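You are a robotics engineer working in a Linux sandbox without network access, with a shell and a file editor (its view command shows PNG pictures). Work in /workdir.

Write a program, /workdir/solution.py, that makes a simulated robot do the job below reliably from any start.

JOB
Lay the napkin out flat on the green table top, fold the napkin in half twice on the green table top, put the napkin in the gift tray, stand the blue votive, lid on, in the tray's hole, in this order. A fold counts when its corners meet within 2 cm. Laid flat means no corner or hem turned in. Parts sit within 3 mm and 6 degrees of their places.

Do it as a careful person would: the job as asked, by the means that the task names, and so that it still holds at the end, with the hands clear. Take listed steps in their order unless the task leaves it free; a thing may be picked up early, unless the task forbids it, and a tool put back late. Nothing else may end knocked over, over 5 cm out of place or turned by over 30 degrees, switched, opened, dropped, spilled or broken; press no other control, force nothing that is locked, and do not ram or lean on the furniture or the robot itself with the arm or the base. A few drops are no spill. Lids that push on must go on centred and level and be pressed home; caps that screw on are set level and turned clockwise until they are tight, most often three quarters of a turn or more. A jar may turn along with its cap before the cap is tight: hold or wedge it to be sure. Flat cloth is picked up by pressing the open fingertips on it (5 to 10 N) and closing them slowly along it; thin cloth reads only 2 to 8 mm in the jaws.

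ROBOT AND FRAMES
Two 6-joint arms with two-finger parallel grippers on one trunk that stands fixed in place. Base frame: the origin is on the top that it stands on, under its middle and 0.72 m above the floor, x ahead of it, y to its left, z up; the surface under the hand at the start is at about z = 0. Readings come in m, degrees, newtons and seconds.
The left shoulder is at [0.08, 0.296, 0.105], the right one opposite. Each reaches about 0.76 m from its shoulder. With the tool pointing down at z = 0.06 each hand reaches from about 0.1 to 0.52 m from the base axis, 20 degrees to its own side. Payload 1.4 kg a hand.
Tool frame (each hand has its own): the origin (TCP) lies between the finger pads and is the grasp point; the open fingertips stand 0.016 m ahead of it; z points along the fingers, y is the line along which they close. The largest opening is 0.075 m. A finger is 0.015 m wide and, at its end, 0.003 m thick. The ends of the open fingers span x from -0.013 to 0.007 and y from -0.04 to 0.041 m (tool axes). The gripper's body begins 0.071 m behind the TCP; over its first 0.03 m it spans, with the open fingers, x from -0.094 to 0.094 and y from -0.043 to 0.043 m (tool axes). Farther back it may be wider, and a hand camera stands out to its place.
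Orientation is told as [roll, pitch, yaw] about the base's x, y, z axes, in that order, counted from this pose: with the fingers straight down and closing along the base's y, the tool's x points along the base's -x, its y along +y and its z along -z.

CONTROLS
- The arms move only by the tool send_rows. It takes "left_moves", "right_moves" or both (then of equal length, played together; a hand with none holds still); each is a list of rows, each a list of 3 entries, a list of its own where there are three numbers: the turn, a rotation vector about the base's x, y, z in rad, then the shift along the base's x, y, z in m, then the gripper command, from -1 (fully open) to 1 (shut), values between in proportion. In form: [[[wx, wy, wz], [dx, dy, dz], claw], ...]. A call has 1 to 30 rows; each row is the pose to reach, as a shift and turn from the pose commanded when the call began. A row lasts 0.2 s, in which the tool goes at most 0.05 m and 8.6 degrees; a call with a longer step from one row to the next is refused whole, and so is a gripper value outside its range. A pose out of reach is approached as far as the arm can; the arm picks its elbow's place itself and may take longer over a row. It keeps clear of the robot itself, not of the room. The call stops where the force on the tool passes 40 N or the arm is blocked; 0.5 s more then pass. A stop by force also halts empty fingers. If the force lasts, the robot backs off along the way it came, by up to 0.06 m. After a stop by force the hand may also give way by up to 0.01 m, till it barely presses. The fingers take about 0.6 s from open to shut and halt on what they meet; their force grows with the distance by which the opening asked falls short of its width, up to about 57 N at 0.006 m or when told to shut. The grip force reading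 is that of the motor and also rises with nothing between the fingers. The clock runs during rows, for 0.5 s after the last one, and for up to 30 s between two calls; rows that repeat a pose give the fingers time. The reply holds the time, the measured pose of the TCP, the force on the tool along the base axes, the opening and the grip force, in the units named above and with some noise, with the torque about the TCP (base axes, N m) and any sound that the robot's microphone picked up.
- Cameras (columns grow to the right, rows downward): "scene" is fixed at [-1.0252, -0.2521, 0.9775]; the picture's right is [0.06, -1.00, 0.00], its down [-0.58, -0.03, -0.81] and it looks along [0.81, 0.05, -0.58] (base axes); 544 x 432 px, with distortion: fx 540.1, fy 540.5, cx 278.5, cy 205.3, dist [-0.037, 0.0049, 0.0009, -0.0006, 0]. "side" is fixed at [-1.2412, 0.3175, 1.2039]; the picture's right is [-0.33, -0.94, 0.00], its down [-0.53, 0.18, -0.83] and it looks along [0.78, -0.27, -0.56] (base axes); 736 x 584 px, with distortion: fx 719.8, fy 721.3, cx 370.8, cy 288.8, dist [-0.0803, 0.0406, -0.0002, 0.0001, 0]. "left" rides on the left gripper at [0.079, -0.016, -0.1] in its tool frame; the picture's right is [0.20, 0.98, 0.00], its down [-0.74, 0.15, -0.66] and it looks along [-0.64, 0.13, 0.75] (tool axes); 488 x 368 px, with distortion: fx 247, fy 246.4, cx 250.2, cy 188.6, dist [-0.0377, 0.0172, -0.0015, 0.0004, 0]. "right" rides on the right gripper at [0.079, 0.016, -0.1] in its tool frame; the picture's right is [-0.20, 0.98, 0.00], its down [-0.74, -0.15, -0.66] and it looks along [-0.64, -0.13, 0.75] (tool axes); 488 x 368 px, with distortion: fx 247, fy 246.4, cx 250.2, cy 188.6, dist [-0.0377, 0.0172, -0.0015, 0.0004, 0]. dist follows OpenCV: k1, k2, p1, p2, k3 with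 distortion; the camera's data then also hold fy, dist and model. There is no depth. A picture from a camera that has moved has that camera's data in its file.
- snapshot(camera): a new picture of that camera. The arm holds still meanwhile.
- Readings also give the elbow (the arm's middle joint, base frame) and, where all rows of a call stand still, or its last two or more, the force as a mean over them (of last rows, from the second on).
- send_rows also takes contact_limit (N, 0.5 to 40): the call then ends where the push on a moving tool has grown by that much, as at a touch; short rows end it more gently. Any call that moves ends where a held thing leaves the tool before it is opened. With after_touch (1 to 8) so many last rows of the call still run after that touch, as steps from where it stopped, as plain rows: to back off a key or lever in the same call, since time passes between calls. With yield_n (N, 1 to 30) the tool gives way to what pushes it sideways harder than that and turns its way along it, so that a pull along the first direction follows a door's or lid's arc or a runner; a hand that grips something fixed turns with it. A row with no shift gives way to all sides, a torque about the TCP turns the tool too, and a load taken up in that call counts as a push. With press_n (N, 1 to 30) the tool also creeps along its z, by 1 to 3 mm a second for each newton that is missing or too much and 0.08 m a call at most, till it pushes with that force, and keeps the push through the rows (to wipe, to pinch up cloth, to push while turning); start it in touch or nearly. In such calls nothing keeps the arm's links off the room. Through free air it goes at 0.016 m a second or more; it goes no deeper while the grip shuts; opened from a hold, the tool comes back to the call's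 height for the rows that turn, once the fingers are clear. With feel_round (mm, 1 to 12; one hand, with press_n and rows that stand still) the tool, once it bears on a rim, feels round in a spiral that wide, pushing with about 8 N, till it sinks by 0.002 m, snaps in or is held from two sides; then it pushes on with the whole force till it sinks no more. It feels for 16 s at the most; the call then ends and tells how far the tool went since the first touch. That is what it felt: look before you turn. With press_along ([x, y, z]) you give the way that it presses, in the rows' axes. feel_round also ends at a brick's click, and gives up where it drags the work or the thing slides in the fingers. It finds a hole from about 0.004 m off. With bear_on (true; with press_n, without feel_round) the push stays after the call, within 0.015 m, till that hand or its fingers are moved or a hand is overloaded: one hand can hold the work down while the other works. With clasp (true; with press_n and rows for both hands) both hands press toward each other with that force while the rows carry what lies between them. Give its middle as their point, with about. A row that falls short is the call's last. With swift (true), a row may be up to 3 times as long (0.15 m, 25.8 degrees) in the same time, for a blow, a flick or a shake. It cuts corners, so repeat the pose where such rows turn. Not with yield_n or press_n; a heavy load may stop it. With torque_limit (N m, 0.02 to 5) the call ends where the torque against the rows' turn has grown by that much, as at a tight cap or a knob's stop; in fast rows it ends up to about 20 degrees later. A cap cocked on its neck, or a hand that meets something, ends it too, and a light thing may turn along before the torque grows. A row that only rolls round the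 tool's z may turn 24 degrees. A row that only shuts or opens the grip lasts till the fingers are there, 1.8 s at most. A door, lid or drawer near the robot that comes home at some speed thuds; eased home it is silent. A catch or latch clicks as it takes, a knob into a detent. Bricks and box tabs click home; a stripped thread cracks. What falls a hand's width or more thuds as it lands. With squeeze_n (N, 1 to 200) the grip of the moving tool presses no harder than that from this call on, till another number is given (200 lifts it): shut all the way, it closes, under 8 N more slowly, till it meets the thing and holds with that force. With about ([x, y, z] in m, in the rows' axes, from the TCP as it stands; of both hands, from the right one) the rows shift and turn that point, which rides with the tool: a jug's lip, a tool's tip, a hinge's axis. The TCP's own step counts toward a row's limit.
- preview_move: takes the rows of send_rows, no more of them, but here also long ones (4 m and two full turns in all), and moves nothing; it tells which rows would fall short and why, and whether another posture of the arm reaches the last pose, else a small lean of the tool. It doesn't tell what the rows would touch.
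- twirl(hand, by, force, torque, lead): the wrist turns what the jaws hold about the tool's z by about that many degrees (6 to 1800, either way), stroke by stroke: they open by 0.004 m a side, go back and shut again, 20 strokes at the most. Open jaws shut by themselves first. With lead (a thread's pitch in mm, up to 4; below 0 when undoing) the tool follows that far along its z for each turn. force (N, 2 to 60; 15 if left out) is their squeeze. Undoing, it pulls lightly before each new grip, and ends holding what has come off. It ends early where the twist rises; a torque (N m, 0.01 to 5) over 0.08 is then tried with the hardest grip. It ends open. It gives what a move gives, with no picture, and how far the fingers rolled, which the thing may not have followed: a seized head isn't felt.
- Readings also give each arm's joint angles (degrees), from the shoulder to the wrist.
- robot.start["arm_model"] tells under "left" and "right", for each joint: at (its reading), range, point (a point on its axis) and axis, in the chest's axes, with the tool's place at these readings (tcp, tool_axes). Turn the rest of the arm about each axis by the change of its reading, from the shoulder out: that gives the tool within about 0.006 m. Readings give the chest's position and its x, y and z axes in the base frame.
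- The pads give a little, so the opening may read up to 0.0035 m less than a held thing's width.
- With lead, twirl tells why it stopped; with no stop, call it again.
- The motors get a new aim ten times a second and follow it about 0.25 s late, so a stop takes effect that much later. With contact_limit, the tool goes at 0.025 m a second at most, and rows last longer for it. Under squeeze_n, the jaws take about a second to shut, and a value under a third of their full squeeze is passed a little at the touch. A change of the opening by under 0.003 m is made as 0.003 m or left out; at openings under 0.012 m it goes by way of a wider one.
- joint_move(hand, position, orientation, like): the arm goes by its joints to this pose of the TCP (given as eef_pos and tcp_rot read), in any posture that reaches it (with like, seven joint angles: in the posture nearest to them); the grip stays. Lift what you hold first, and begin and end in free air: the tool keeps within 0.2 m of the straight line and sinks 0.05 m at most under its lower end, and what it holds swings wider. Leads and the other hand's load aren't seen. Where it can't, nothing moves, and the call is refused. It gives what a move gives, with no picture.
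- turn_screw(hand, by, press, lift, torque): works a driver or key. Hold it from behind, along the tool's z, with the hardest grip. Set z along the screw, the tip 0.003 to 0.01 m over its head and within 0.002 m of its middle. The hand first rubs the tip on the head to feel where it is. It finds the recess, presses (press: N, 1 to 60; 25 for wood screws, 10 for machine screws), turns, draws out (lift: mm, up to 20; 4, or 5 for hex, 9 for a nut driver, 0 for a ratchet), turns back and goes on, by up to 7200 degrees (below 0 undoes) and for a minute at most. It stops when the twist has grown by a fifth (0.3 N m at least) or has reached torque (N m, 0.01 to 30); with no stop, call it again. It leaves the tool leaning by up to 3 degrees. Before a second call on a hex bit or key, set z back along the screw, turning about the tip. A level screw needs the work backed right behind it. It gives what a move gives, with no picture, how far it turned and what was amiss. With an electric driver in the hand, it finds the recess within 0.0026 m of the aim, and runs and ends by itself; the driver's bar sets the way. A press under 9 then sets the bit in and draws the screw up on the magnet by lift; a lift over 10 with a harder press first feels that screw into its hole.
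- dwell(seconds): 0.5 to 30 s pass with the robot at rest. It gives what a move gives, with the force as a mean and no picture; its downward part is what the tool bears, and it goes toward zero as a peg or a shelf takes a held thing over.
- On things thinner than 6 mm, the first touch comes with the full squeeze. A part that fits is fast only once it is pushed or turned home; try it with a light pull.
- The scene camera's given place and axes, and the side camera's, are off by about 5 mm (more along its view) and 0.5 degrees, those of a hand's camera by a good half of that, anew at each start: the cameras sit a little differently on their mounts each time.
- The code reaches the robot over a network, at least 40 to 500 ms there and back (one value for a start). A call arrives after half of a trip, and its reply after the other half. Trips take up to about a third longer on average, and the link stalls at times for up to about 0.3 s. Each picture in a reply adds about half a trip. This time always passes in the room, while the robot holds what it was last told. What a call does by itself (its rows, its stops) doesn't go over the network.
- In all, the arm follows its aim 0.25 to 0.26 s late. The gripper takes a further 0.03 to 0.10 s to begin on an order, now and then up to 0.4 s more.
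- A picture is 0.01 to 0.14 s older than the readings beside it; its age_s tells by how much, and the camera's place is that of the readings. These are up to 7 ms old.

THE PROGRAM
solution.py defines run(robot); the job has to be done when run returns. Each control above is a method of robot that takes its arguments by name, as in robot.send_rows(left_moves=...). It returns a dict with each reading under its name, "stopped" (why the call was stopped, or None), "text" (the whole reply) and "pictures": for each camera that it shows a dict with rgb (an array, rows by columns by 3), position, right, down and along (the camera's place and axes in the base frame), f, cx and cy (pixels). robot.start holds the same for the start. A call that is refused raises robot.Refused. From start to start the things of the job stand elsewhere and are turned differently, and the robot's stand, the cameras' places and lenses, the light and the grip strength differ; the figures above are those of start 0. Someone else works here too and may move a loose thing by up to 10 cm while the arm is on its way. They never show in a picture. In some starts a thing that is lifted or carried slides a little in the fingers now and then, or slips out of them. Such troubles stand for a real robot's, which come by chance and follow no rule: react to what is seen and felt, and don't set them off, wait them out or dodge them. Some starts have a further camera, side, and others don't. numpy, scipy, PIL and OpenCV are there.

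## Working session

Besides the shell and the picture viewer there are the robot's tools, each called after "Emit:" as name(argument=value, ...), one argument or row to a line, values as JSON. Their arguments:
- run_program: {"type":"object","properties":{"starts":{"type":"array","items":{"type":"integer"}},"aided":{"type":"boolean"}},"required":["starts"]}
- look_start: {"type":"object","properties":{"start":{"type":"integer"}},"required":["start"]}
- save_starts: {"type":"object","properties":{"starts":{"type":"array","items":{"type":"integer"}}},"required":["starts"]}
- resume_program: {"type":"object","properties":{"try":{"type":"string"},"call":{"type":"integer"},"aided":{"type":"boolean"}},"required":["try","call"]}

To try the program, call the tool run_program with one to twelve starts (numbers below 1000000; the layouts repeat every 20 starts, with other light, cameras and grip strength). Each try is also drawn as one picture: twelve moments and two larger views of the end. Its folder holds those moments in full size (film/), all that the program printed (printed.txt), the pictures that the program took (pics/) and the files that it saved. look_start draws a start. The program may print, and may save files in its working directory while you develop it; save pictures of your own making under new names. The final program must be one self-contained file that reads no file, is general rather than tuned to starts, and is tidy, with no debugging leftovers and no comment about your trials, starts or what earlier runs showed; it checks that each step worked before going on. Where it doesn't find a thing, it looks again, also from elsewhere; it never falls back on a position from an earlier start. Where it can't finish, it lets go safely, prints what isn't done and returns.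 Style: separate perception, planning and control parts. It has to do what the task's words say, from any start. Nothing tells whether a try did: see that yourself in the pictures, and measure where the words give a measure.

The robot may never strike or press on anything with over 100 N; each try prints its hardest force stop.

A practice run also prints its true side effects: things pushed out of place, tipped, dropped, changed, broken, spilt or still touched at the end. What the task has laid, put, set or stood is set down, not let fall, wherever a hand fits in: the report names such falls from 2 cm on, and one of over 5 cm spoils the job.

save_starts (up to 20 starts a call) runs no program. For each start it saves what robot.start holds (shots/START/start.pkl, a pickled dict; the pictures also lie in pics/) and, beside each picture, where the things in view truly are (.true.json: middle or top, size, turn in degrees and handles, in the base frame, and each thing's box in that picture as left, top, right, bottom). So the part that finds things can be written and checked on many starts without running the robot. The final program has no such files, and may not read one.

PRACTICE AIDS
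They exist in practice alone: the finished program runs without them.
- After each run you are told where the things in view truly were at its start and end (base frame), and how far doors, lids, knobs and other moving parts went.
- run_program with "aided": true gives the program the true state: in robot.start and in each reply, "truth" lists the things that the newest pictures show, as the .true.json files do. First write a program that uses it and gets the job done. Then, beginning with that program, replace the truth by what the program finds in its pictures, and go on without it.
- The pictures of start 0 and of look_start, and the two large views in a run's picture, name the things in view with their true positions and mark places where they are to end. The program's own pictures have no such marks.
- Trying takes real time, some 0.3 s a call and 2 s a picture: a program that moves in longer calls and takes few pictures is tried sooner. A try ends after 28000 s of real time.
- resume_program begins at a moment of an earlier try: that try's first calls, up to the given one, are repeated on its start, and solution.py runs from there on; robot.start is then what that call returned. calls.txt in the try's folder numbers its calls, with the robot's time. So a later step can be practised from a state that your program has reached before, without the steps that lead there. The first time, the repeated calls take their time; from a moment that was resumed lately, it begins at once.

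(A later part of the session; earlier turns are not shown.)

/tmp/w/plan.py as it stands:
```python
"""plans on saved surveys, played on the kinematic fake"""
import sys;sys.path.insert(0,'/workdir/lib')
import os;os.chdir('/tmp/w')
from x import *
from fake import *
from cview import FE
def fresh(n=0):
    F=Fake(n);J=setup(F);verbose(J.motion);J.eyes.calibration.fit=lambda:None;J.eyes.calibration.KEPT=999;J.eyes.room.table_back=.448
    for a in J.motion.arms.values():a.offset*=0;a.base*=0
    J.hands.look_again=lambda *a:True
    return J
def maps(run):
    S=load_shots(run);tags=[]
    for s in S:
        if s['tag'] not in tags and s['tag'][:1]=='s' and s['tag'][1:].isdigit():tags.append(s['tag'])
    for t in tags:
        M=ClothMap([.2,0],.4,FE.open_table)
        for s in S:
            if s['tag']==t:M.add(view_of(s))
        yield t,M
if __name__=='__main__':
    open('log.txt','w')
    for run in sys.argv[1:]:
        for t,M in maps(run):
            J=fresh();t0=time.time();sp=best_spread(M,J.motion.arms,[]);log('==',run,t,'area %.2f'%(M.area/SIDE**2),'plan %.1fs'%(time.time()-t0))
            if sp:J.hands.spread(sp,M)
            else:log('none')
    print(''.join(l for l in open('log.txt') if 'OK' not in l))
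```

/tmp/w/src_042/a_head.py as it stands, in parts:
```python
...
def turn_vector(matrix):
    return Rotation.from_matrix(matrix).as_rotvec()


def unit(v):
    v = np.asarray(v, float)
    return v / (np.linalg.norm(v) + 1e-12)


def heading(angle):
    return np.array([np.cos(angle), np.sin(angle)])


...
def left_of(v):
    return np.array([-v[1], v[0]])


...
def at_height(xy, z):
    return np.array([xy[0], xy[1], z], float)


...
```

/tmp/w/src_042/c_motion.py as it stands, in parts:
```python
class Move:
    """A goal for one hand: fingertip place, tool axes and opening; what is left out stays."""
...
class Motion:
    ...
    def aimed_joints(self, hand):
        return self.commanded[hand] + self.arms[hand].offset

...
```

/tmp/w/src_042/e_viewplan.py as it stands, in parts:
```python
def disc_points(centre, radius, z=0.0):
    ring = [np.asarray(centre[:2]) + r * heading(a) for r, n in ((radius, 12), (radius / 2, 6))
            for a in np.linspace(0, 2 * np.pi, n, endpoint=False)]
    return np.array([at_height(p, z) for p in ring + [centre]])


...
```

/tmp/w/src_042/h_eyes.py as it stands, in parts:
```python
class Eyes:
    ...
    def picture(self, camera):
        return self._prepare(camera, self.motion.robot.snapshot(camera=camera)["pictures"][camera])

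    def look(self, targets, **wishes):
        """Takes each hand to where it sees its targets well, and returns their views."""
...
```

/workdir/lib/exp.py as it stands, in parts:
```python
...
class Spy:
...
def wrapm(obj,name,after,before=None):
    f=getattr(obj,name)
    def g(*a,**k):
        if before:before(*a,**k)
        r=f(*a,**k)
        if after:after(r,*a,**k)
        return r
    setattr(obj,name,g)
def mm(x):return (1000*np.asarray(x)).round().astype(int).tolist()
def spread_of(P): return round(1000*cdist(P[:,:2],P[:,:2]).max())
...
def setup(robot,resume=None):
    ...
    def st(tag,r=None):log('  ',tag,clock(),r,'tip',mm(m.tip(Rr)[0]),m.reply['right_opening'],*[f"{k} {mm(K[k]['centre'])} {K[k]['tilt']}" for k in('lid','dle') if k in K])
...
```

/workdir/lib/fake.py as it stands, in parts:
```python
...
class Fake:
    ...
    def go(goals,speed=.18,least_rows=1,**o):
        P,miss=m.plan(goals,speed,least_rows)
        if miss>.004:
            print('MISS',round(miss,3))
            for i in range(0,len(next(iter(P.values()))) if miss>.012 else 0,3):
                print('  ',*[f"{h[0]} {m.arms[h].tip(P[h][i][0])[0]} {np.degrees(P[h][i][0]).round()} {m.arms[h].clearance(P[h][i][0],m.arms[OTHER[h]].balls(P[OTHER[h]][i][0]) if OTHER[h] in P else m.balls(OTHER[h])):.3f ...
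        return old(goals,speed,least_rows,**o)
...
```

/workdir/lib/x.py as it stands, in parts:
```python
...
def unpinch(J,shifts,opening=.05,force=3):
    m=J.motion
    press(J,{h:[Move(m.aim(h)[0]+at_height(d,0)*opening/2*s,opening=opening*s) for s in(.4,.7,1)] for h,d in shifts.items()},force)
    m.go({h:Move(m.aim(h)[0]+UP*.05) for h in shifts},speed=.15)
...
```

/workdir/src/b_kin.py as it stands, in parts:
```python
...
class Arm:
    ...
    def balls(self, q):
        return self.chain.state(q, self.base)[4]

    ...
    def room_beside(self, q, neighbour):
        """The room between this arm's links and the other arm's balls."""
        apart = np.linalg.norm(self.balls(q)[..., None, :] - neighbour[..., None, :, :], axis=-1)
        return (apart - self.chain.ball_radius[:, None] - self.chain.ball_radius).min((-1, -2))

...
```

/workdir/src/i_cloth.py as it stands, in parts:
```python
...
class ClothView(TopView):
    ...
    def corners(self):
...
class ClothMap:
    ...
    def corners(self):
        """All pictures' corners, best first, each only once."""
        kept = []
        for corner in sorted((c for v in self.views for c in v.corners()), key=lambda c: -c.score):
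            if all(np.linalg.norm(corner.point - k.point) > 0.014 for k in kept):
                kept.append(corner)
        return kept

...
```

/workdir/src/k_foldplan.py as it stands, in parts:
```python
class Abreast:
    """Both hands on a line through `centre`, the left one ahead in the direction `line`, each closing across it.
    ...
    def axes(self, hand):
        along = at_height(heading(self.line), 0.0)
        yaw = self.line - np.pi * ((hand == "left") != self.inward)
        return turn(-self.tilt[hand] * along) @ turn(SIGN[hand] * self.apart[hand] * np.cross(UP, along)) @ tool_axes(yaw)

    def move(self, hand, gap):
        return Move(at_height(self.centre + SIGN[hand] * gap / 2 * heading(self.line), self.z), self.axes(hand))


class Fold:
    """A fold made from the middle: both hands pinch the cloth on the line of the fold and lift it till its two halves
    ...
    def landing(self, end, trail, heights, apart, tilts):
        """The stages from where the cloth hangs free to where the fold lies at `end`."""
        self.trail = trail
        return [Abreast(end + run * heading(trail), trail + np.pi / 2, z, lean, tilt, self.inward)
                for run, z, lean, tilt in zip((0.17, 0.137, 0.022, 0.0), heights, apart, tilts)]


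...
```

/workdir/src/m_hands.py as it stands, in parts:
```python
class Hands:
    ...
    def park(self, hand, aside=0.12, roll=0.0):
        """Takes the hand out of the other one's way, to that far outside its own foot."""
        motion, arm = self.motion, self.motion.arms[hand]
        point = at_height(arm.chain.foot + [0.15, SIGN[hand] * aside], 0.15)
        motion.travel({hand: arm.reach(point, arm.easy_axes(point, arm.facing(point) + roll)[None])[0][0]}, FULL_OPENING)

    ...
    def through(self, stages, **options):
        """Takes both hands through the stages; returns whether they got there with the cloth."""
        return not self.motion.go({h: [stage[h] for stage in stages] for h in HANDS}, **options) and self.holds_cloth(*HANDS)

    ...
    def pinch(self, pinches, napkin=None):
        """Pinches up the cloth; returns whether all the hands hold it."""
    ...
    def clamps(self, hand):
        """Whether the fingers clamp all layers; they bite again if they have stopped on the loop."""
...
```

```bash
cd /workdir && cat src/i_cloth.py src/k_flatplan.py; cat lib/last.py
```

```text
SIDE = 0.312                             # the napkin
STRIPE_PERIOD, STRIPE_WIDTH = 0.039, 0.0097


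class TopView:
    """A picture laid onto a level plane, one cell a millimetre; x runs along the columns."""

    CELL = 0.001

    def __init__(self, view, centre, reach, z=0.001):
        self.view, self.z = view, z
        self.origin = np.asarray(centre[:2], float) - reach
        steps = np.arange(0, 2 * reach, self.CELL)
        self.points = np.dstack(np.meshgrid(steps + self.origin[0], steps + self.origin[1], [z]))
        self.pixels = view.project(self.points).astype(np.float32)
        self.seen = view.shows(self.pixels)
        self.red, self.blue, self.light = (self.layer(x) for x in (view.colours.red, view.colours.blue, view.colours.light))

    def layer(self, image):
        return cv2.remap(image, self.pixels, None, cv2.INTER_LINEAR)

    def at(self, layer, xy):
        return sample_at(layer.astype(np.float32, copy=False), (np.asarray(xy) - self.origin) / self.CELL)

    def outline(self, mask):
        """The mask's outer contours, anticlockwise, with points a millimetre apart."""
        loops = []
        for contour in cv2.findContours(mask.astype(np.uint8), cv2.RETR_EXTERNAL, cv2.CHAIN_APPROX_NONE)[0]:
            if len(contour) > 40:
                points = ndimage.gaussian_filter1d(contour[::-1, 0] * self.CELL + self.origin, 1.2, axis=0, mode="wrap")
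                arc = np.r_[0, np.cumsum(np.linalg.norm(np.diff(points, axis=0), axis=1))]
                even = np.arange(0, arc[-1], self.CELL)
                loops.append(np.c_[np.interp(even, arc, points[:, 0]), np.interp(even, arc, points[:, 1])])
        return loops


class Corner:
    """A pointed place of the cloth's outline. `sides` are the directions of its two edges, the
    cloth lying to the left of the first; `score` tells how much it looks like a corner of the napkin."""

    def __init__(self, point, sides, score, hem, hemmed_side, eye):
        self.point, self.sides, self.score = point, sides, score
        self.hem, self.hemmed_side = hem, hemmed_side     # white hem or not; the side that the stripes run along
        self.eye = eye

    @property
    def inward(self):
        return unit(self.sides.sum(0))


class ClothView(TopView):
    """The napkin in one picture."""

    def __init__(self, view, centre, reach, open_table, z=0.001):
        super().__init__(view, centre, reach, z)
        self.seen &= open_table(self.points, view.place)
        self._mend_clipping()
        orange = (self.red > 0.5) & (self.blue > -0.45 * self.red) & self.seen
        orange = cv2.morphologyEx(orange.astype(np.uint8), cv2.MORPH_OPEN, np.ones((3, 3), np.uint8))
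        near = cv2.distanceTransform(1 - orange, cv2.DIST_L2, 3) < 0.016 / self.CELL
        self.cloth = ndimage.binary_opening((self.red > 0.135) & near & self.seen, iterations=2)
        self.table = self.seen & (self.red < 0.135)
        self.area = self.cloth.sum() * self.CELL ** 2

    def _mend_clipping(self):
        """Where the picture clips, white stripes lose their hue, and glare on the table looks like them."""
        level = self.layer(self.view.colours.brightest)
        disc = cv2.getStructuringElement(cv2.MORPH_ELLIPSE, (17, 17))
        glare = cv2.morphologyEx(((level > 226) & (self.red < 0.3)).astype(np.uint8), cv2.MORPH_OPEN, disc)
        glare = ndimage.binary_dilation(glare, iterations=6) & (self.red < 0.3)
        self.red = np.where(glare, 0.0, np.maximum(self.red, 0.25 * np.clip((level - 226) / 20, 0, 1))).astype(np.float32)

    def edge_line(self, points):
        """A point and the direction of the line through a piece of outline, and how far the piece strays from it."""
        along = unit(points[-1] - points[0])
        outward, steps = np.array([along[1], -along[0]]), np.arange(-0.005, 0.0041, 0.0005)
        points = points + half_way(self.at(self.red, points[:, None] + steps[:, None] * outward), steps)[:, None] * outward
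        middle = points.mean(0)
        direction = np.linalg.svd(points - middle, full_matrices=False)[2][0]
        direction *= np.sign(direction @ along)
        return middle, direction, float(np.std((points - middle) @ left_of(direction)))

    def corners(self):
        found = []
        for loop in self.outline(self.cloth):
            ahead, behind = np.roll(loop, -11, 0) - loop, np.roll(loop, 11, 0) - loop
            angle = (np.arctan2(behind[:, 1], behind[:, 0]) - np.arctan2(ahead[:, 1], ahead[:, 0])) % (2 * np.pi)
            for i in np.nonzero((angle == ndimage.minimum_filter1d(angle, 21, mode="wrap")) & (angle < np.radians(135)))[0]:
                around = np.roll(loop, 30 - i, 0)[:61]
                outside = loop[i] + 0.006 * np.array([heading(a) for a in np.linspace(0, 6.28, 12)])
                if len(around) == 61 and self.at(self.seen, outside).min() > 0.5:
                    found.append(self._judge(around))
        return sorted(found, key=lambda c: -c.score)

    def _judge(self, around):
        """The corner at the middle of 61 points of outline."""
        (a, first, stray_a), (b, second, stray_b) = self.edge_line(around[35:50]), self.edge_line(around[11:26])
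        sides, apex = np.array([first, -second]), around[30]
        angle = (bearing(sides[1]) - bearing(sides[0])) % (2 * np.pi)
        point = apex
        if np.radians(50) < angle < np.radians(140):
            point = crossing(a, first, b, second)
        blunt = max((apex - point) @ unit(sides.sum(0)) - 0.003, 0.0)
        if blunt > 0.003:
            point = apex
        steps = np.arange(0.003, 0.046, 0.0015)
        u, v = np.meshgrid(steps, steps, indexing="ij")
        patch = point + u[..., None] * sides[0] + v[..., None] * sides[1]
        red = self.at(self.red, patch)
        whiteness = np.clip((np.percentile(red, 75) * 0.93 - red) / 0.36, 0, 1)
        weight = np.exp(-(u * u + v * v) / (2 * 0.02 ** 2)) * self.at(self.seen, patch)
        missing = np.average(red < 0.135, weights=weight + 1e-9)
        fits = []
        for hemmed_side, depth in enumerate((v, u)):
            for hem in (True, False):
                phase = wrap((depth if hem else -depth) - STRIPE_WIDTH / 2, STRIPE_PERIOD)
                phase = np.where(hem | (depth > STRIPE_WIDTH), phase, 1.0)
                white = np.clip((STRIPE_WIDTH / 2 - np.abs(phase)) / 0.004 + 0.5, 0, 1)
                fits.append((np.average(np.abs(white - whiteness), weights=weight + 1e-9), hem, hemmed_side))
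        misfit, hem, hemmed_side = min(fits)
        faults = np.array([(angle - np.pi / 2) / np.radians(14), blunt / 0.002, max(stray_a, stray_b) / 0.0009,
                           misfit / 0.2, missing / 0.2])
        corner = Corner(point, sides, float(1 / (1 + 0.25 * faults @ faults) ** 2), hem, hemmed_side, self.view.place)
        corner.faults = faults
        return corner


class ClothMap:
    """The napkin as several pictures show it together."""

    def __init__(self, centre, reach, open_table):
        self.centre, self.reach, self.open_table = centre, reach, open_table
        self.views = []

    def add(self, view):
        latest = ClothView(view, self.centre, self.reach, self.open_table)
        self.views.append(latest)
        self.table = np.any([v.table for v in self.views], axis=0)
        self.cloth = np.any([v.cloth for v in self.views], axis=0) & ~self.table
        if self.cloth.any():
            self.cloth &= largest_part(ndimage.binary_dilation(self.cloth, iterations=25))
        self.points = latest.points[self.cloth]
        self.area = self.cloth.sum() * latest.CELL ** 2

    def unseen_rim(self):
        """Points next to the cloth that no picture has shown yet."""
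        grid = self.views[0]
        rim = ndimage.binary_dilation(self.cloth, iterations=10) & ~np.any([v.seen for v in self.views], axis=0)
        points = grid.points[rim]
        return points[self.open_table(points, np.array([0.2, 0.0, 1.0]))]

    def corners(self):
        """All pictures' corners, best first, each only once."""
        kept = []
        for corner in sorted((c for v in self.views for c in v.corners()), key=lambda c: -c.score):
            if all(np.linalg.norm(corner.point - k.point) > 0.014 for k in kept):
                kept.append(corner)
        return kept

    def edge_from(self, corner, side):
        """The outline from a corner on, along one of its sides, for as long as it leads away from it."""
        loops = self.views[0].outline(self.cloth)
        if not loops:
            return np.zeros((0, 2))
        loop = min(loops, key=lambda points: np.linalg.norm(points - corner.point, axis=1).min())[::1 - 2 * side]
        points = np.roll(loop, -np.argmin(np.linalg.norm(loop - corner.point, axis=1)), 0)[:340]
        distance = np.linalg.norm(points - corner.point, axis=1)
        astray = np.nonzero((np.maximum.accumulate(distance) > distance + 0.006)
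                            | (distance < 0.8 * np.arange(len(points)) * TopView.CELL - 0.012))[0]
        return points[:astray[0]] if len(astray) else points

    def has_moved(self, view, tolerance):
        """Whether a new picture shows bare table well inside the cloth's outline."""
        inside = cv2.distanceTransform(self.cloth.astype(np.uint8), cv2.DIST_L2, 3) > tolerance / TopView.CELL
        seen = ClothView(view, self.centre, self.reach, self.open_table)
        steep = np.linalg.norm(seen.points - view.place, axis=-1) < 1.7 * view.place[2]
        return np.sum(inside & steep & seen.table) > 300

    def rectangle(self):
        """The smallest rectangle round the cloth: its corners, anticlockwise, and the share that the cloth fills."""
        box = cv2.boxPoints(cv2.minAreaRect(self.points[:, :2].astype(np.float32) * 1000)).astype(float) / 1000
        box = box[np.argsort([bearing(p - box.mean(0)) for p in box])]
        return box, self.area / np.prod(np.linalg.norm(box[1:3] - box[:2], axis=1) + TopView.CELL)

    def quadrangle(self):
        """Where the lines along the cloth's four sides meet: near right, far right, far left, near left."""
        box, outline = self.rectangle()[0], np.vstack(self.views[0].outline(self.cloth))
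        lines = []
        for start, end in zip(box, np.roll(box, -1, 0)):
            along = unit(end - start)
            share, depth = (outline - start) @ along / np.linalg.norm(end - start), (outline - start) @ left_of(along)
            points = outline[(np.abs(share - 0.5) < 0.42) & (depth < 0.04)]
            line = cv2.fitLine(points.astype(np.float32) * 1000, cv2.DIST_L1, 0, 0.01, 0.01)[:, 0] if len(points) > 40 else None
            lines.append((start, along) if line is None else (line[2:] / 1000, line[:2].astype(float)))
        return np.array([crossing(*lines[i - 1], *lines[i]) for i in range(4)])
class Lay:
    """A way to lay the cloth down: the held edge passes through `point`, with that share of it on the first hold's
    side, and the rest trails from it in the direction `trail`."""

    def __init__(self, point, share, trail, worth=1.0):
        self.point, self.share, self.trail, self.worth = np.array(point), share, np.radians(trail), worth
        self.line = self.trail - np.pi / 2
        self.hands = HANDS if abs(trail) < 90 else HANDS[::-1]

    def places(self, width):
        return [self.point + (s - self.share) * width * heading(self.line) for s in (0, 1)]


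SQUARE_LAY = Lay([0.064, 0.0], 0.5, 0)       # between the mast and the sill
FAR_LAY = Lay([0.35, 0.0], 0.5, 180)
SLANT_LAYS = [[Lay([0.115, -0.085 * sense], side, 55 * sense), Lay([0.09, -0.02 * sense], side, 38 * sense, 0.9),
               Lay([0.075, 0.07 * sense], side, 15 * sense, 0.75), Lay(FAR_LAY.point, 0.5, 180, 0.55)]
              for side, sense in ((0, 1), (1, -1))]       # these leave the edge at the held corner within easy reach


class Spread:
    """Two holds on one edge, the cloth lying to the left of the way from the first to the second. They are
    surely `width` apart on the cloth, and at most `widest`. `promise` tells how much spreading them will do."""

    def __init__(self, holds, width, widest, promise, lays):
        self.holds, self.width, self.widest, self.promise, self.lays = holds, width, widest, promise, lays
        self.carry = self.lay = None

    def plan(self, arms):
        """Chooses how to lay the cloth down and how to hold it; returns the worth of that."""
        line, best = bearing(self.holds[1].point - self.holds[0].point), 0.0
        for lay in self.lays:
            swing = wrap(lay.line - line)
            if abs(swing) < np.radians(115) and lay.worth > best:
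                goals = [hold.moved(place, swing + wrap(line + back - hold.line))
                         for hold, place, back in zip(self.holds, lay.places(self.widest), (0.0, np.pi))]
                carry = Carry(arms, dict(zip(lay.hands, self.holds)), dict(zip(lay.hands, goals)))
                worth = lay.worth / (1 + 0.04 * carry.cost)
                if worth > best:
                    best, self.carry, self.lay = worth, carry, lay
        return self.promise * best

    def region(self):
        """Points all over where the cloth will lie."""
        first, second = self.lay.places(self.widest + 0.04)
        return np.array([at_height(first + (second - first) * a + heading(self.lay.trail) * SIDE * b, 0.0)
                         for a in np.linspace(0, 1, 5) for b in np.linspace(0, 1, 5) if a in (0, 1) or b in (0, 0.5, 1)])


def corner_spreads(napkin, corners):
    """Spreads by two corners that may be neighbours: they lay the napkin out."""
    for a, b in itertools.permutations(corners, 2):
        apart, line = np.linalg.norm(b.point - a.point), bearing(b.point - a.point)
        holds = Hold.at_corner(a, 0), Hold.at_corner(b, 1)
        askew = max(abs(wrap(holds[0].line - line)), abs(wrap(holds[1].line - line - np.pi)))
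        if not 0.2 < apart < SIDE + 0.015 or askew > np.radians(60):
            continue
        edge = napkin.edge_from(a, 0)
        off = np.linalg.norm(edge - b.point, axis=1)
        whole = len(edge) > 0 and off.min() < 0.01 and np.argmin(off) * TopView.CELL > SIDE - 0.02
        stripes_agree = (a.hemmed_side, b.hemmed_side) == ((0, 1) if a.hem == b.hem else (1, 0))
        if whole or stripes_agree:
            promise = (a.score * b.score) ** 0.3 * (1.6 if whole else 0.9) * (1.0 if stripes_agree else 0.55)
            width = SIDE if whole and stripes_agree else min(apart, SIDE)
            yield Spread(holds, width, SIDE, promise / (1 + 0.3 * askew), [SQUARE_LAY])


def edge_spreads(napkin, corners):
    """Spreads by a corner and a place farther along one of its edges: they bare the edge on its other side."""
    for corner, side in itertools.product(corners, (0, 1)):
        edge, sense = napkin.edge_from(corner, side), 1 - 2 * side
        distance = np.linalg.norm(edge - corner.point, axis=1)
        for width in (0.17, 0.2, 0.23, 0.26):
            i = np.argmax(distance > width) if len(edge) else 0
            if not 20 < i < len(edge) - 5:
                break
            line, tangent = bearing(edge[i] - corner.point), bearing(edge[i + 5] - edge[i - 20])
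            bend = sense * wrap(line - bearing(corner.sides[side]))
            if np.radians(-15) < bend < np.radians(36):
                holds = Hold.at_corner(corner, side), Hold(edge[i], tangent + sense * 0.75 * np.pi, line + np.pi)
                promise = corner.score ** 0.6 * (1.0 - 0.6 * width) * (1 - (bend / np.radians(48)) ** 2)
                yield Spread(holds[::sense], width, width, promise, SLANT_LAYS[side])


def outermost(napkin, direction, line):
    """A hold at the end of the cloth that lies farthest in that direction."""
    points = napkin.points[:, :2]
    point = points[np.argmax(points @ heading(direction))]
    return Hold(point, bearing(points[np.linalg.norm(points - point, axis=1) < 0.06].mean(0) - point), line)


def blind_spreads(napkin):
    """Spreads by the two ends of a heap: a corner then hangs lowest, and comes to lie open toward the robot."""
    for line in np.radians([90, 70, 110, 50, 130, 30, 150]):
        holds = outermost(napkin, line + np.pi, line), outermost(napkin, line, line + np.pi)
        apart = np.linalg.norm(holds[1].point - holds[0].point)
        if apart > 0.17:
            yield Spread(holds, min(apart, SIDE), SIDE + 0.03, 0.25 + 0.3 * min(apart, SIDE), [FAR_LAY])


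def best_spread(napkin, arms, missed):
    """The most promising spread that the arms can make, or None. Pinches near the `missed` points have failed."""
    heaped = napkin.area < 0.31 * SIDE ** 2
    corners = [c for c in napkin.corners() if c.score > (0.9 if heaped else 0.2)][:6]
    spreads = [*corner_spreads(napkin, corners), *edge_spreads(napkin, corners), *blind_spreads(napkin)]
    for spread in spreads:
        spread.promise *= 0.6 ** sum(np.linalg.norm(hold.point - point) < 0.02 for hold in spread.holds for point in missed)
    best, best_worth = None, 0.1
    for spread in sorted(spreads, key=lambda s: -s.promise):
        if spread.promise > best_worth:
            worth = spread.plan(arms)
            if worth > best_worth:
                best, best_worth = spread, worth
    return best


def best_streak(napkin, arms, missed):
    """The hand and the pinch for picking the cloth up by one end, or None."""
    options = []
    for direction, (hand, arm) in itertools.product(YAWS[::3], arms.items()):
        hold = outermost(napkin, direction, direction)
        grips = Grips(arm, hold)
        if len(grips.q):
            stale = sum(np.linalg.norm(hold.point - point) < 0.02 for point in missed)
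            outlying = np.linalg.norm(hold.point - napkin.points[:, :2].mean(0))
            options.append((0.2 * grips.costs[0] + stale - 5 * outlying, hand, hold.pinch(grips.axes[0])))
    return min(options, key=lambda option: option[0])[1:] if options else None
"""last.py [n] [cols] : log and pictures of the last n runs"""
import sys,glob,os;sys.path.insert(0,'/workdir/lib')
from cview import *
runs=sorted(os.listdir('/workdir/runs'))[-int(sys.argv[1]) if len(sys.argv)>1 else -1:];ims=[];lab=[]
for r in runs:
    print('==',r);print(''.join(l[:200].rstrip('\n')+'\n' for l in open(f'/workdir/runs/{r}/log.txt')),end='')
    for i,s in enumerate(load_shots(r)):
        if s['cam'] in HANDS and s['tag'] not in('close','start'):ims.append(cv2.resize(s['pic']['rgb'][:310,20:470],None,fx=.85,fy=.85,interpolation=cv2.INTER_AREA));lab.append(f"{r[:3]} {i} {s['tag']} {s['cam'][0]}")
sheet(ims,'/workdir/view/a.png',int(sys.argv[2]) if len(sys.argv)>2 else 4,lab)
```

```bash
cd /workdir && for r in 037_start4 038_start4 042_start4; do echo == $r; grep -E "pinch|TRUTH|true|tight" runs/$r/log.txt | cut -c1-190 | head -24; done; cat /tmp/w/plan2.py; cat lib/fake.py
```

```text
== 037_start4
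pinched right 327.0 aim [ 0.164 -0.039  0.004] tip [ 0.164 -0.039  0.004] F [0.8, 0.0, 7.3] open 0.0016 53.1 
TRUTH A 327.0 0.47 [[316, -166, 3], [248, 137, 1], [241, 146, 1], [327, -155, 4]]
pinched left 339.9 aim [ 0.278 -0.013  0.004] tip [ 0.278 -0.013  0.004] F [-1.8, 1.8, 6.5] open 0.0028 46.0 
TRUTH B 339.9 0.43 [[328, -142, 4], [274, 119, 1], [270, 129, 1], [335, -126, 4]]
TRUTH top2 348.1 0.09 [[366, 65, 37], [321, 75, 31], [313, 69, 21], [369, 65, 57]]
TRUTH end2 351.8 0.23 [[297, 90, 3], [293, 78, 2], [287, 86, 1], [279, 91, 11]]
TRUTH fold2 366.6 0.25 [[286, 94, 3], [283, 82, 2], [275, 90, 1], [269, 94, 10]] [18. 12. 11. 12.]
== 038_start4
pinched right 327.0 aim [ 0.164 -0.04   0.004] tip [ 0.164 -0.04   0.004] F [-0.7, -2.4, 6.4] open 0.0016 53.2 
pinched left 339.3 aim [ 0.278 -0.014  0.003] tip [ 0.278 -0.014  0.003] F [-1.4, 0.3, 7.1] open 0.0026 54.2 
TRUTH top2 346.9 0.09 [[342, 59, 34], [318, 46, 23], [316, 47, 19], [343, 68, 53]]
TRUTH fold2 363.5 0.26 [[259, 67, 3], [276, 44, 1], [257, 50, 3], [236, 76, 4]]
pinched right 377.9 aim [ 0.266 -0.106  0.001] tip [ 0.266 -0.106  0.001] F [-0.8, -2.7, 9.6] open 0.0 41.3 
TRUTH C 377.9 0.26 [[259, 66, 3], [276, 43, 1], [257, 50, 2], [236, 76, 4]]
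TRUTH D 382.5 0.26 [[259, 67, 3], [276, 43, 1], [257, 50, 2], [236, 76, 4]]
TRUTH E 387.2 0.26 [[259, 67, 3], [276, 43, 1], [257, 50, 2], [236, 76, 4]]
TRUTH tray 396.7 0.26 [[259, 67, 3], [276, 43, 1], [257, 50, 2], [236, 76, 4]]
== 042_start4
    true [[71, -155, 1], [72, 159, 1], [360, 163, 1], [385, -147, 4]] [314, 288, 311, 314] 438
   pinch l t317 #13 [219, 143] lean -14 yaw -87 tip [222, 134, 4] 0.0016 OK
   pinch r t317 #13 [233, -132] lean -14 yaw 93 tip [230, -126, 4] 0.0016 OK
    true [[348, -151, 3], [246, 145, 1], [246, 150, 1], [349, -145, 6]] [313, 5, 313, 7] 318
   pinch r t356 #27 [163, -45] lean 0 yaw 22 tip [163, -45, 4] 0.0016 OK
   pinch l t367 #31 [267, -4] lean 0 yaw -158 tip [269, -3, 3] 0.0026 OK
    true [[302, 87, 4], [283, 76, 1], [269, 84, 1], [285, 90, 10]] [22, 16, 19, 18] 33
    true [[314, -116, 4], [296, -128, 1], [282, -122, 1], [297, -114, 10]] [22, 15, 19, 18] 33
   pinch r t437 #55 [226, -271] lean 0 yaw -88 tip [248, -269, 3] 0.0032 OK
import sys;sys.path.insert(0,'/tmp/w')
from plan import *
open('log.txt','w')
J=fresh();m,H=J.motion,J.hands
def rect(c,a,l,w):return np.array([np.array(c)+sx*w/2*heading(a)+sy*l/2*heading(a+np.pi/2) for sx,sy in((-1,-1),(1,-1),(1,1),(-1,1))])
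def room():return m.arms[L].room_beside(m.aimed_joints(L),m.balls(Rr))
def th(r,st,**k):
    log('   at',*[f"{h[0]} {mm(m.aim(h)[0])} dev {np.degrees(np.linalg.norm(turn_vector(st[-1][h].axes@m.aim(h)[1].T))):.0f}" for h in HANDS],'room %.3f'%room())
wrapm(H,'through',th)
wrapm(H,'pinch',lambda r,ps,*a:log('   dev',[np.degrees(turn_vector(p.axes.T@m.aim(h)[1])).round(1) for h,p in ps.items()],'room %.3f'%room()))
for da,dx in ((0,0),(.06,.008),(-.06,-.008)):
    H.fold(first_fold(rect([.22,0],da,.32,.315)),True)
    J.eyes.look({h:disc_points([.22,SIGN[h]*.08],.1) for h in HANDS})
    H.fold(second_fold(rect([.198+dx,-.004],R(-3)+da/2,.322,.16)),True)
    J.eyes.look({h:disc_points([.22,SIGN[h]*.08],.1) for h in HANDS})
print(open('log.txt').read())
"""kinematic stand-in for the robot: checks rows and returns saved pictures"""
from dev import *
class Fake:
    class Refused(Exception):pass
    def __init__(s,n=0):
        s.start=pickle.load(open(f'/workdir/shots/{n}/start.pkl','rb'));s.m=Motion(s,MODEL);s.r=slim(s.start);s.q={h:s.m.read_joints(h) for h in HANDS};s.worst=1
        s.cams={h:HandCamera(View(s.start['pictures'][h]),*s.m.arms[h].chain.pose(s.q[h])) for h in HANDS}
        for a in s.m.arms.values():a.room=Room(3,[])if 0 else Room(3,[np.array([5,5.])])
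    def send_rows(s,left_moves=None,right_moves=None,**o):
        for h,rows in(('left',left_moves),('right',right_moves)):
            if not rows:continue
            a=s.m.arms[h];p0,r0=a.chain.pose(s.q[h]);pp,pr=p0,r0;assert len(rows)<=30
            for w,d,c in rows:
                p,r=p0+d,turn(w)@r0;k=3 if o.get('swift') else 1;assert np.linalg.norm(p-pp)<.05*k and np.linalg.norm(turn_vector(r@pr.T))<R(8.6)*k;pp,pr=p,r
                for _ in range(8):
                    pos,ax,pts,sp,_b=a.chain.state(s.q[h]);J=np.vstack([np.cross(sp,pos-pts).T,sp.T]);s.q[h]=s.q[h]+np.linalg.lstsq(J,np.r_[p-pos,turn_vector(r@ax.T)],rcond=1e-3)[0]
                if 'contact_limit' in o and a.tip(s.q[h])[0][2]<.003:break
            s.r[h+'_eef_pos']=list(a.chain.pose(s.q[h])[0]);s.r[h+'_joint angles']=list(np.insert(np.degrees(s.q[h]),2,0));s.r[h+'_opening']=max((1-c)/2*.075,.0015)
        s.r['clock']=round(s.r['clock']+.2*len(left_moves or right_moves)+.7,1);s.r['stopped']='touch' if 'contact_limit' in o else None
        return dict(s.r)
    def snapshot(s,camera):
        p=dict(s.start['pictures'][camera])
        if camera in HANDS:
            pos,ax=s.m.arms[camera].chain.pose(s.q[camera]);c=s.cams[camera];p['position']=pos+ax@c.place;p['right'],p['down'],p['along']=c.axes@ax.T
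            v=View(p);u=np.dstack(np.meshgrid(np.arange(488.),np.arange(368.)));P=v.on_level(u.reshape(-1,2)).reshape(368,488,3)
            img=np.zeros((368,488,3),np.uint8)+np.uint8([150,140,135]);img[(P[...,0]>-.052)&(P[...,0]<.446)&(P[...,1]>-1.005)&(P[...,1]<.366)]=[140,158,138]
            cen,ang=s.napkin;Q=(P[...,:2]-cen)@np.array([heading(ang),heading(ang+np.pi/2)]).T+.15;ins=np.all((Q>0)&(Q<.3),-1)
            img[ins]=[200,105,80];img[ins&(Q[...,0]%.0375<.0094)]=[225,205,190];p['rgb']=cv2.GaussianBlur(img,(0,0),.8)
        return dict(pictures={camera:p})
    napkin=(np.array([.207,0]),.0)
def verbose(m):
    old=m.go
    def go(goals,speed=.18,least_rows=1,**o):
        P,miss=m.plan(goals,speed,least_rows)
        if miss>.004:
            print('MISS',round(miss,3))
            for i in range(0,len(next(iter(P.values()))) if miss>.012 else 0,3):
                print('  ',*[f"{h[0]} {m.arms[h].tip(P[h][i][0])[0]} {np.degrees(P[h][i][0]).round()} {m.arms[h].clearance(P[h][i][0],m.arms[OTHER[h]].balls(P[OTHER[h]][i][0]) if OTHER[h] in P else m.balls(OTHER[h])):.3f}" for h in P])
        return old(goals,speed,least_rows,**o)
    m.go=go
```

```bash
cd /workdir && python lib/last.py 1 4 > /dev/null; ls -la view/a.png
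```

```text
-rw-r--r-- 1 agent agent 1978848 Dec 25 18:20 view/a.png
```

View /workdir/view/a.png

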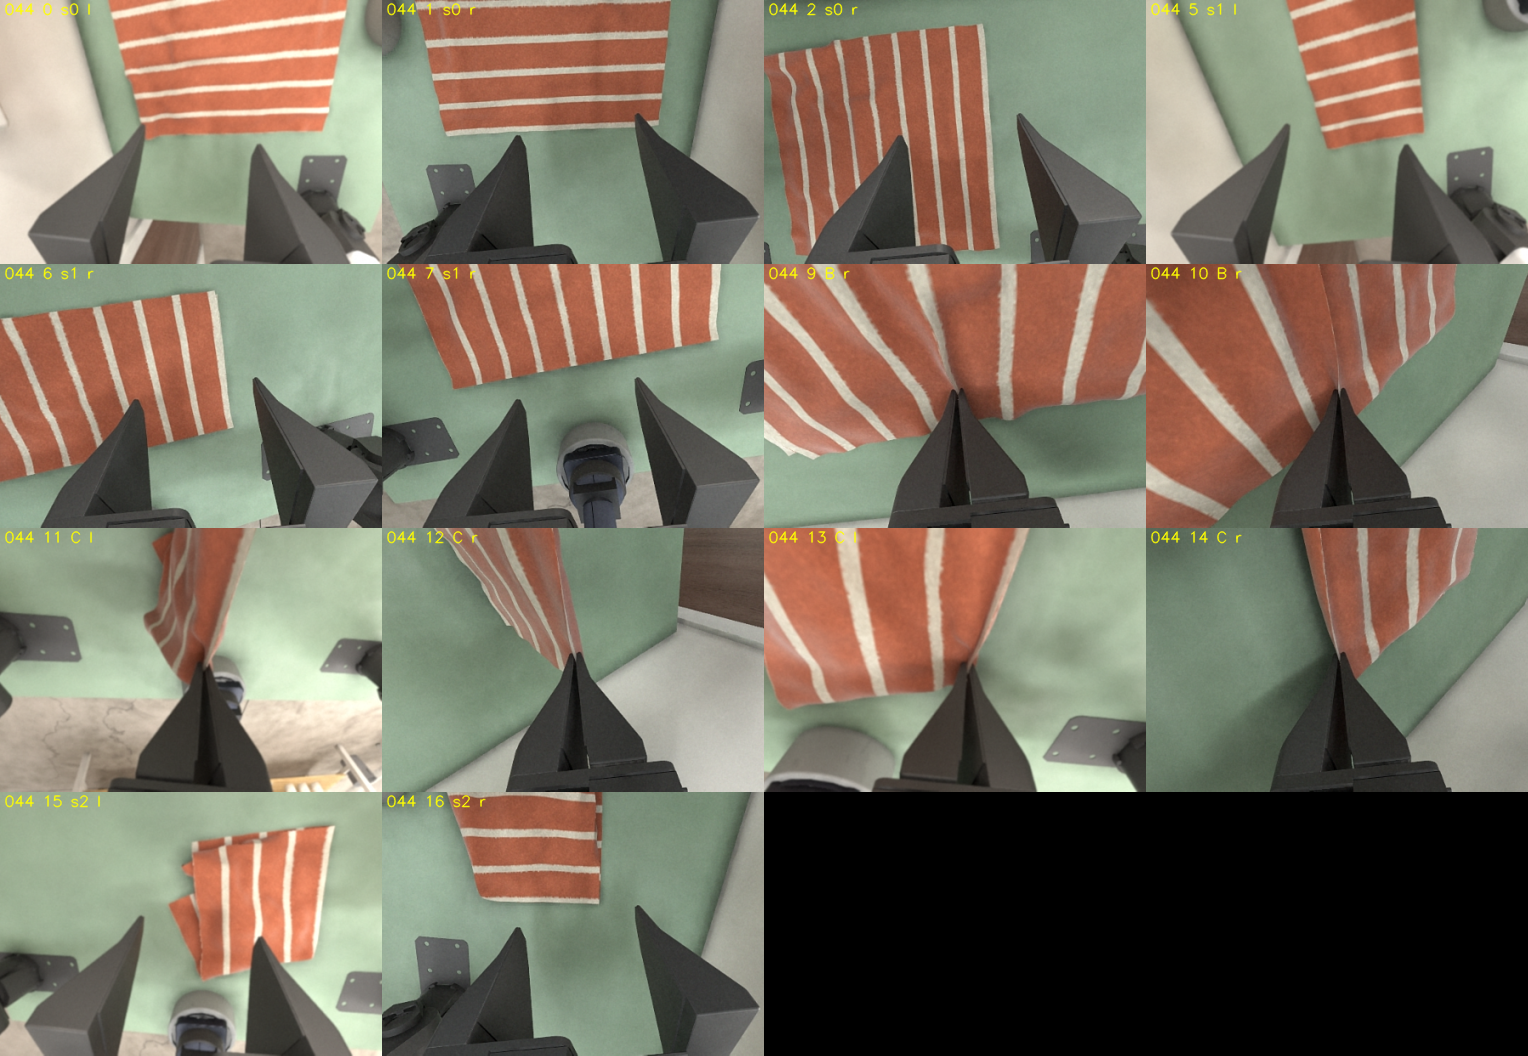

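```bash
cd /workdir && cat > lib/f2.py <<'EOF'
"""fold-2 experiments"""
from x import *
def fold2x(J,corners,first='left',op=(.04,.05),inset=(.016,.025),bias=(.004,.004),force=6,rewipe=False,look=lambda *a:0,n=None,
           end=(.187,-.11),trail=86,heights=(0.17,0.125,0.027,0.014),tilts=((-8,32),(-5,35),(0,40),(0,42)),extra=.002,upto=None,lift1=.014):
    m,H=J.motion,J.hands;H.PINCH_PRESS=force
    near,far=corners[::3].mean(0),corners[1:3].mean(0);across=unit(near-far);along=-left_of(across)
    places={'right':far+inset[1]*across+bias[1]*along,'left':near-inset[0]*across+bias[0]*along}
    f=Fold(places,.04,(0,-4),inward=True)
    for h,o in zip(HANDS,op):f.pinches[h].opening=o
    top,*lay=f.landing(np.array(end),R(trail),heights,[0]*4,tilts)
    second=OTHER[first]
    H.park(second,aside=-.1,roll=-1.6*SIGN[second])
    assert H.pinch({first:f.pinches[first]},n);look('A',first)
    if rewipe:
        H.unpinch({first:f.pinches[first]},wider=.004);look('W',first)
        assert H.pinch({first:f.pinches[first]},None);look('A2',first)
    H.clamps(first)
    tl=Abreast(f.centre,f.line,0.0,-2 if first==Rr else 0,-42*SIGN[first],True).axes(first)
    r=m.go({first:Move(at_height(m.aim(first)[0],lift1),tl)})
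    assert H.pinch({second:f.pinches[second]});H.clamps(second);look('B',second)
    gap=np.linalg.norm((m.tip(L)[0]-m.tip(Rr)[0])[:2])+extra
    if upto=='B':return f
    if first==Rr:lift=[Abreast(f.centre,f.line,.09,(0,-2),(-3,37),True),top]
    else:lift=[Abreast(f.centre,f.line,.05,(0,-2),(-30,10),True),Abreast(f.centre,f.line,.1,(0,-2),(-18,22),True),top]
    S=lambda st:[{h:s.move(h,gap) for h in HANDS} for s in st]
    assert H.through(S(lift),speed=.13,rest=2);look('C',L,Rr)
    assert H.through(S(lay),speed=.15);look('D',L)
    back=at_height(-heading(f.trail),0.0)
    m.go({h:Move(m.aim(h)[0]+.012*back,opening=.025) for h in HANDS},least_rows=4)
    m.go({h:[Move(m.aim(h)[0]+.025*back+UP*z) for z in(.003,.06)] for h in HANDS},speed=.1)
    look('E',L,Rr)
    return f
EOF
cat > /tmp/w/plan3.py <<'EOF'
import sys;sys.path.insert(0,'/tmp/w')
from plan import *
from f2 import *
open('log.txt','w')
J=fresh();m,H=J.motion,J.hands
def rect(c,a,l,w):return np.array([np.array(c)+sx*w/2*heading(a)+sy*l/2*heading(a+np.pi/2) for sx,sy in((-1,-1),(1,-1),(1,1),(-1,1))])
def room():return m.arms[L].room_beside(m.aimed_joints(L),m.balls(Rr))
def th(r,st,**k):
    log('   at',*[f"{h[0]} {mm(m.aim(h)[0])} dev {np.degrees(np.linalg.norm(turn_vector(st[-1][h].axes@m.aim(h)[1].T))):.0f}" for h in HANDS],'room %.3f'%room())
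wrapm(H,'through',th)
wrapm(H,'pinch',lambda r,ps,*a:log('   dev',[np.degrees(turn_vector(p.axes.T@m.aim(h)[1])).round(1) for h,p in ps.items()],'room %.3f'%room(),{h[0]:np.degrees(m.aimed_joints(h)).round().tolist() for h in HANDS}))
for da,dx in ((0,0),(.06,.008),(-.06,-.008)):
    J.eyes.look({h:disc_points([.22,SIGN[h]*.08],.1) for h in HANDS})
    fold2x(J,rect([.206+dx,.0],R(-1)+da/2,.322,.158))
print(open('log.txt').read())
EOF
cd /tmp/w && cat plan.py | head -20; timeout 500 python plan3.py
```

```text
"""plans on saved surveys, played on the kinematic fake"""
import sys;sys.path.insert(0,'/workdir/lib')
import os;os.chdir('/tmp/w')
from x import *
from fake import *
from cview import FE
def fresh(n=0):
    F=Fake(n);J=setup(F);verbose(J.motion);J.eyes.calibration.fit=lambda:None;J.eyes.calibration.KEPT=999;J.eyes.room.table_back=.448
    for a in J.motion.arms.values():a.offset*=0;a.base*=0
    J.hands.look_again=lambda *a:True
    return J
def maps(run):
    S=load_shots(run);tags=[]
    for s in S:
        if s['tag'] not in tags and s['tag'][:1]=='s' and s['tag'][1:].isdigit():tags.append(s['tag'])
    for t in tags:
        M=ClothMap([.2,0],.4,FE.open_table)
        for s in S:
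            if s['tag']==t:M.add(view_of(s))
        yield t,M
   pinch l t20 #7 [143, 5] lean 0 yaw 179 tip [143, 5, 6] 0.0015 OK
   dev [array([ 0., -0., -0.])] room 0.056 {'l': [82.0, 10.0, 118.0, 52.0, 90.0, -99.0], 'r': [47.0, -20.0, 111.0, 86.0, 90.0, -78.0]}
   pinch r t31 #11 [260, 3] lean -4 yaw -1 tip [263, 3, 6] 0.0015 OK
   dev [array([-5.5,  1.3, -5.4])] room 0.008 {'l': [76.0, -22.0, 161.0, 0.0, 80.0, -101.0], 'r': [51.0, 24.0, 99.0, 51.0, 89.0, 46.0]}
   at l [138, 64, 170] dev 0 r [260, 55, 170] dev 0 room 0.013
   at l [126, -106, 14] dev 0 r [248, -114, 14] dev 1 room 0.012
   pinch l t55 #22 [151, 3] lean 0 yaw -179 tip [151, 3, 6] 0.0015 OK
   dev [array([ 0., -0., -0.])] room 0.048 {'l': [81.0, 11.0, 117.0, 52.0, 90.0, -99.0], 'r': [47.0, -20.0, 111.0, 86.0, 90.0, -78.0]}
   pinch r t66 #26 [268, 5] lean -4 yaw 1 tip [271, 5, 6] 0.0015 OK
   dev [array([-9.3, -1.7, -6.7])] room 0.008 {'l': [75.0, -20.0, 160.0, -1.0, 80.0, -101.0], 'r': [50.0, 21.0, 103.0, 45.0, 88.0, 42.0]}
   at l [138, 64, 170] dev 0 r [260, 55, 170] dev 0 room 0.013
   at l [126, -106, 14] dev 0 r [248, -114, 14] dev 1 room 0.012
   pinch l t90 #37 [135, 7] lean 0 yaw 177 tip [135, 7, 6] 0.0015 OK
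   dev [array([ 0., -0., -0.])] room 0.062 {'l': [83.0, 9.0, 119.0, 52.0, 90.0, -99.0], 'r': [47.0, -20.0, 111.0, 86.0, 90.0, -78.0]}
   pinch r t101 #41 [252, 1] lean -4 yaw -3 tip [255, 1, 6] 0.0015 OK
   dev [array([-0.7,  4. , -0.5])] room 0.008 {'l': [77.0, -23.0, 161.0, 1.0, 80.0, -102.0], 'r': [51.0, 27.0, 95.0, 58.0, 90.0, 54.0]}
   at l [138, 64, 170] dev 0 r [260, 55, 170] dev 0 room 0.013
   at l [126, -106, 14] dev 0 r [248, -114, 14] dev 1 room 0.012
```

```bash
cd /workdir && cat > solution.py <<'EOF'
import sys; sys.path.insert(0,'/workdir/lib')
from f2 import *
import traceback
def run(robot):
    J=setup(robot,'044_start4');m,H=J.motion,J.hands
    def look(tag,*hs):
        J.eyes.tag=tag
        for h in hs:J.eyes.picture(h)
        P=np.array(J.K['kin']['own_corners'])
        log('   T',tag,J.clock(),mm(P),spread_of(P),mm(m.tip(L)[0]),mm(m.tip(Rr)[0]),m.reply['left_opening'],m.reply['right_opening'])
    try:
        Q=np.array([[128,-161],[288,-161],[282,161],[126,162]])/1000
        fold2x(J,Q,first=Rr,op=(.044,.05),force=9,rewipe=True,look=look)
    except Exception: log(traceback.format_exc())
EOF
```

```text
(no output)
```

Emit:
resume_program(
  try="044_start4",
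  call=141,
  aided=true,
)

```text
start 4: the program ran to its end; ended at 347 s after 2 calls; force stops 0; side effects: none; picture: runs/045_start4/film.png
truly, at the start (base frame, m): napkin middle [0.128, -0.039, 0.018], its own corners [[0.075, 0.053, 0.001], [0.171, 0.023, 0.004], [0.099, -0.104, 0.029], [0.119, 0.004, 0.044]], 22% lying open; green table top top [0.199, -0.32, 0.0], turned 90.0 degrees; gift tray top [0.21, -0.707, 0.005], turned 90.0 degrees; votive candle middle [0.012, -0.444, 0.027], turned 179.0 degrees; votive lid middle [0.015, -0.761, 0.015], turned 158.0 degrees; gift tray middle [0.21, -0.67, 0.014], turned -90.0 degrees; door lever middle [0.472, 0.561, 0.301], turned to -0.0 degrees (shut 0.0, open 40.0)
truly, at the end (base frame, m): napkin middle [0.208, 0.0, 0.003], its own corners [[0.282, -0.158, 0.003], [0.281, 0.156, 0.001], [0.282, 0.159, 0.001], [0.285, -0.154, 0.006]], 51% lying open; green table top top [0.199, -0.32, 0.0], turned 90.0 degrees; gift tray top [0.21, -0.707, 0.005], turned 90.0 degrees; votive candle middle [0.012, -0.444, 0.027], turned 179.0 degrees; votive lid middle [0.015, -0.761, 0.015], turned 158.0 degrees
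truly, parts that move: door lever turns from 0 (shut) to 40 (open) degrees: -0 at the start, -0 to -0 on the way, -0 at the end
```

```bash
cd /workdir && python lib/last.py 1 4
```

```text
== 045_start4
   ! send_rows 346.8  ['right hand out of reach, approached as far as the arm can: row 16 (row 16: the arm would meet the other arm; short by 0.011 m and 8.0 degrees)']
   travel: ['right'] fell short
   no hover
   pinch r t347 #2 [260, 4] lean -4 yaw -0 tip [177, -101, 73] 0.0748 FAIL
Traceback (most recent call last):
  File "solution.py", line 13, in run
    fold2x(J,Q,first=Rr,op=(.044,.05),force=9,rewipe=True,look=look)
    ~~~~~~^^^^^^^^^^^^^^^^^^^^^^^^^^^^^^^^^^^^^^^^^^^^^^^^^^^^^^^^^^
  File "/workdir/lib/f2.py", line 13, in fold2x
    assert H.pinch({first:f.pinches[first]},n);look('A',first)
           ~~~~~~~^^^^^^^^^^^^^^^^^^^^^^^^^^^^
AssertionError
Traceback (most recent call last):
  File "/workdir/lib/last.py", line 7, in <module>
    for i,s in enumerate(load_shots(r)):
                         ~~~~~~~~~~^^^
  File "/workdir/lib/dev.py", line 24, in load_shots
    with open(f'/workdir/runs/{run}/shots.pkl','rb') as f:
         ~~~~^^^^^^^^^^^^^^^^^^^^^^^^^^^^^^^^^^^^^^^
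FileNotFoundError: [Errno 2] No such file or directory: '/workdir/runs/045_start4/shots.pkl'
```

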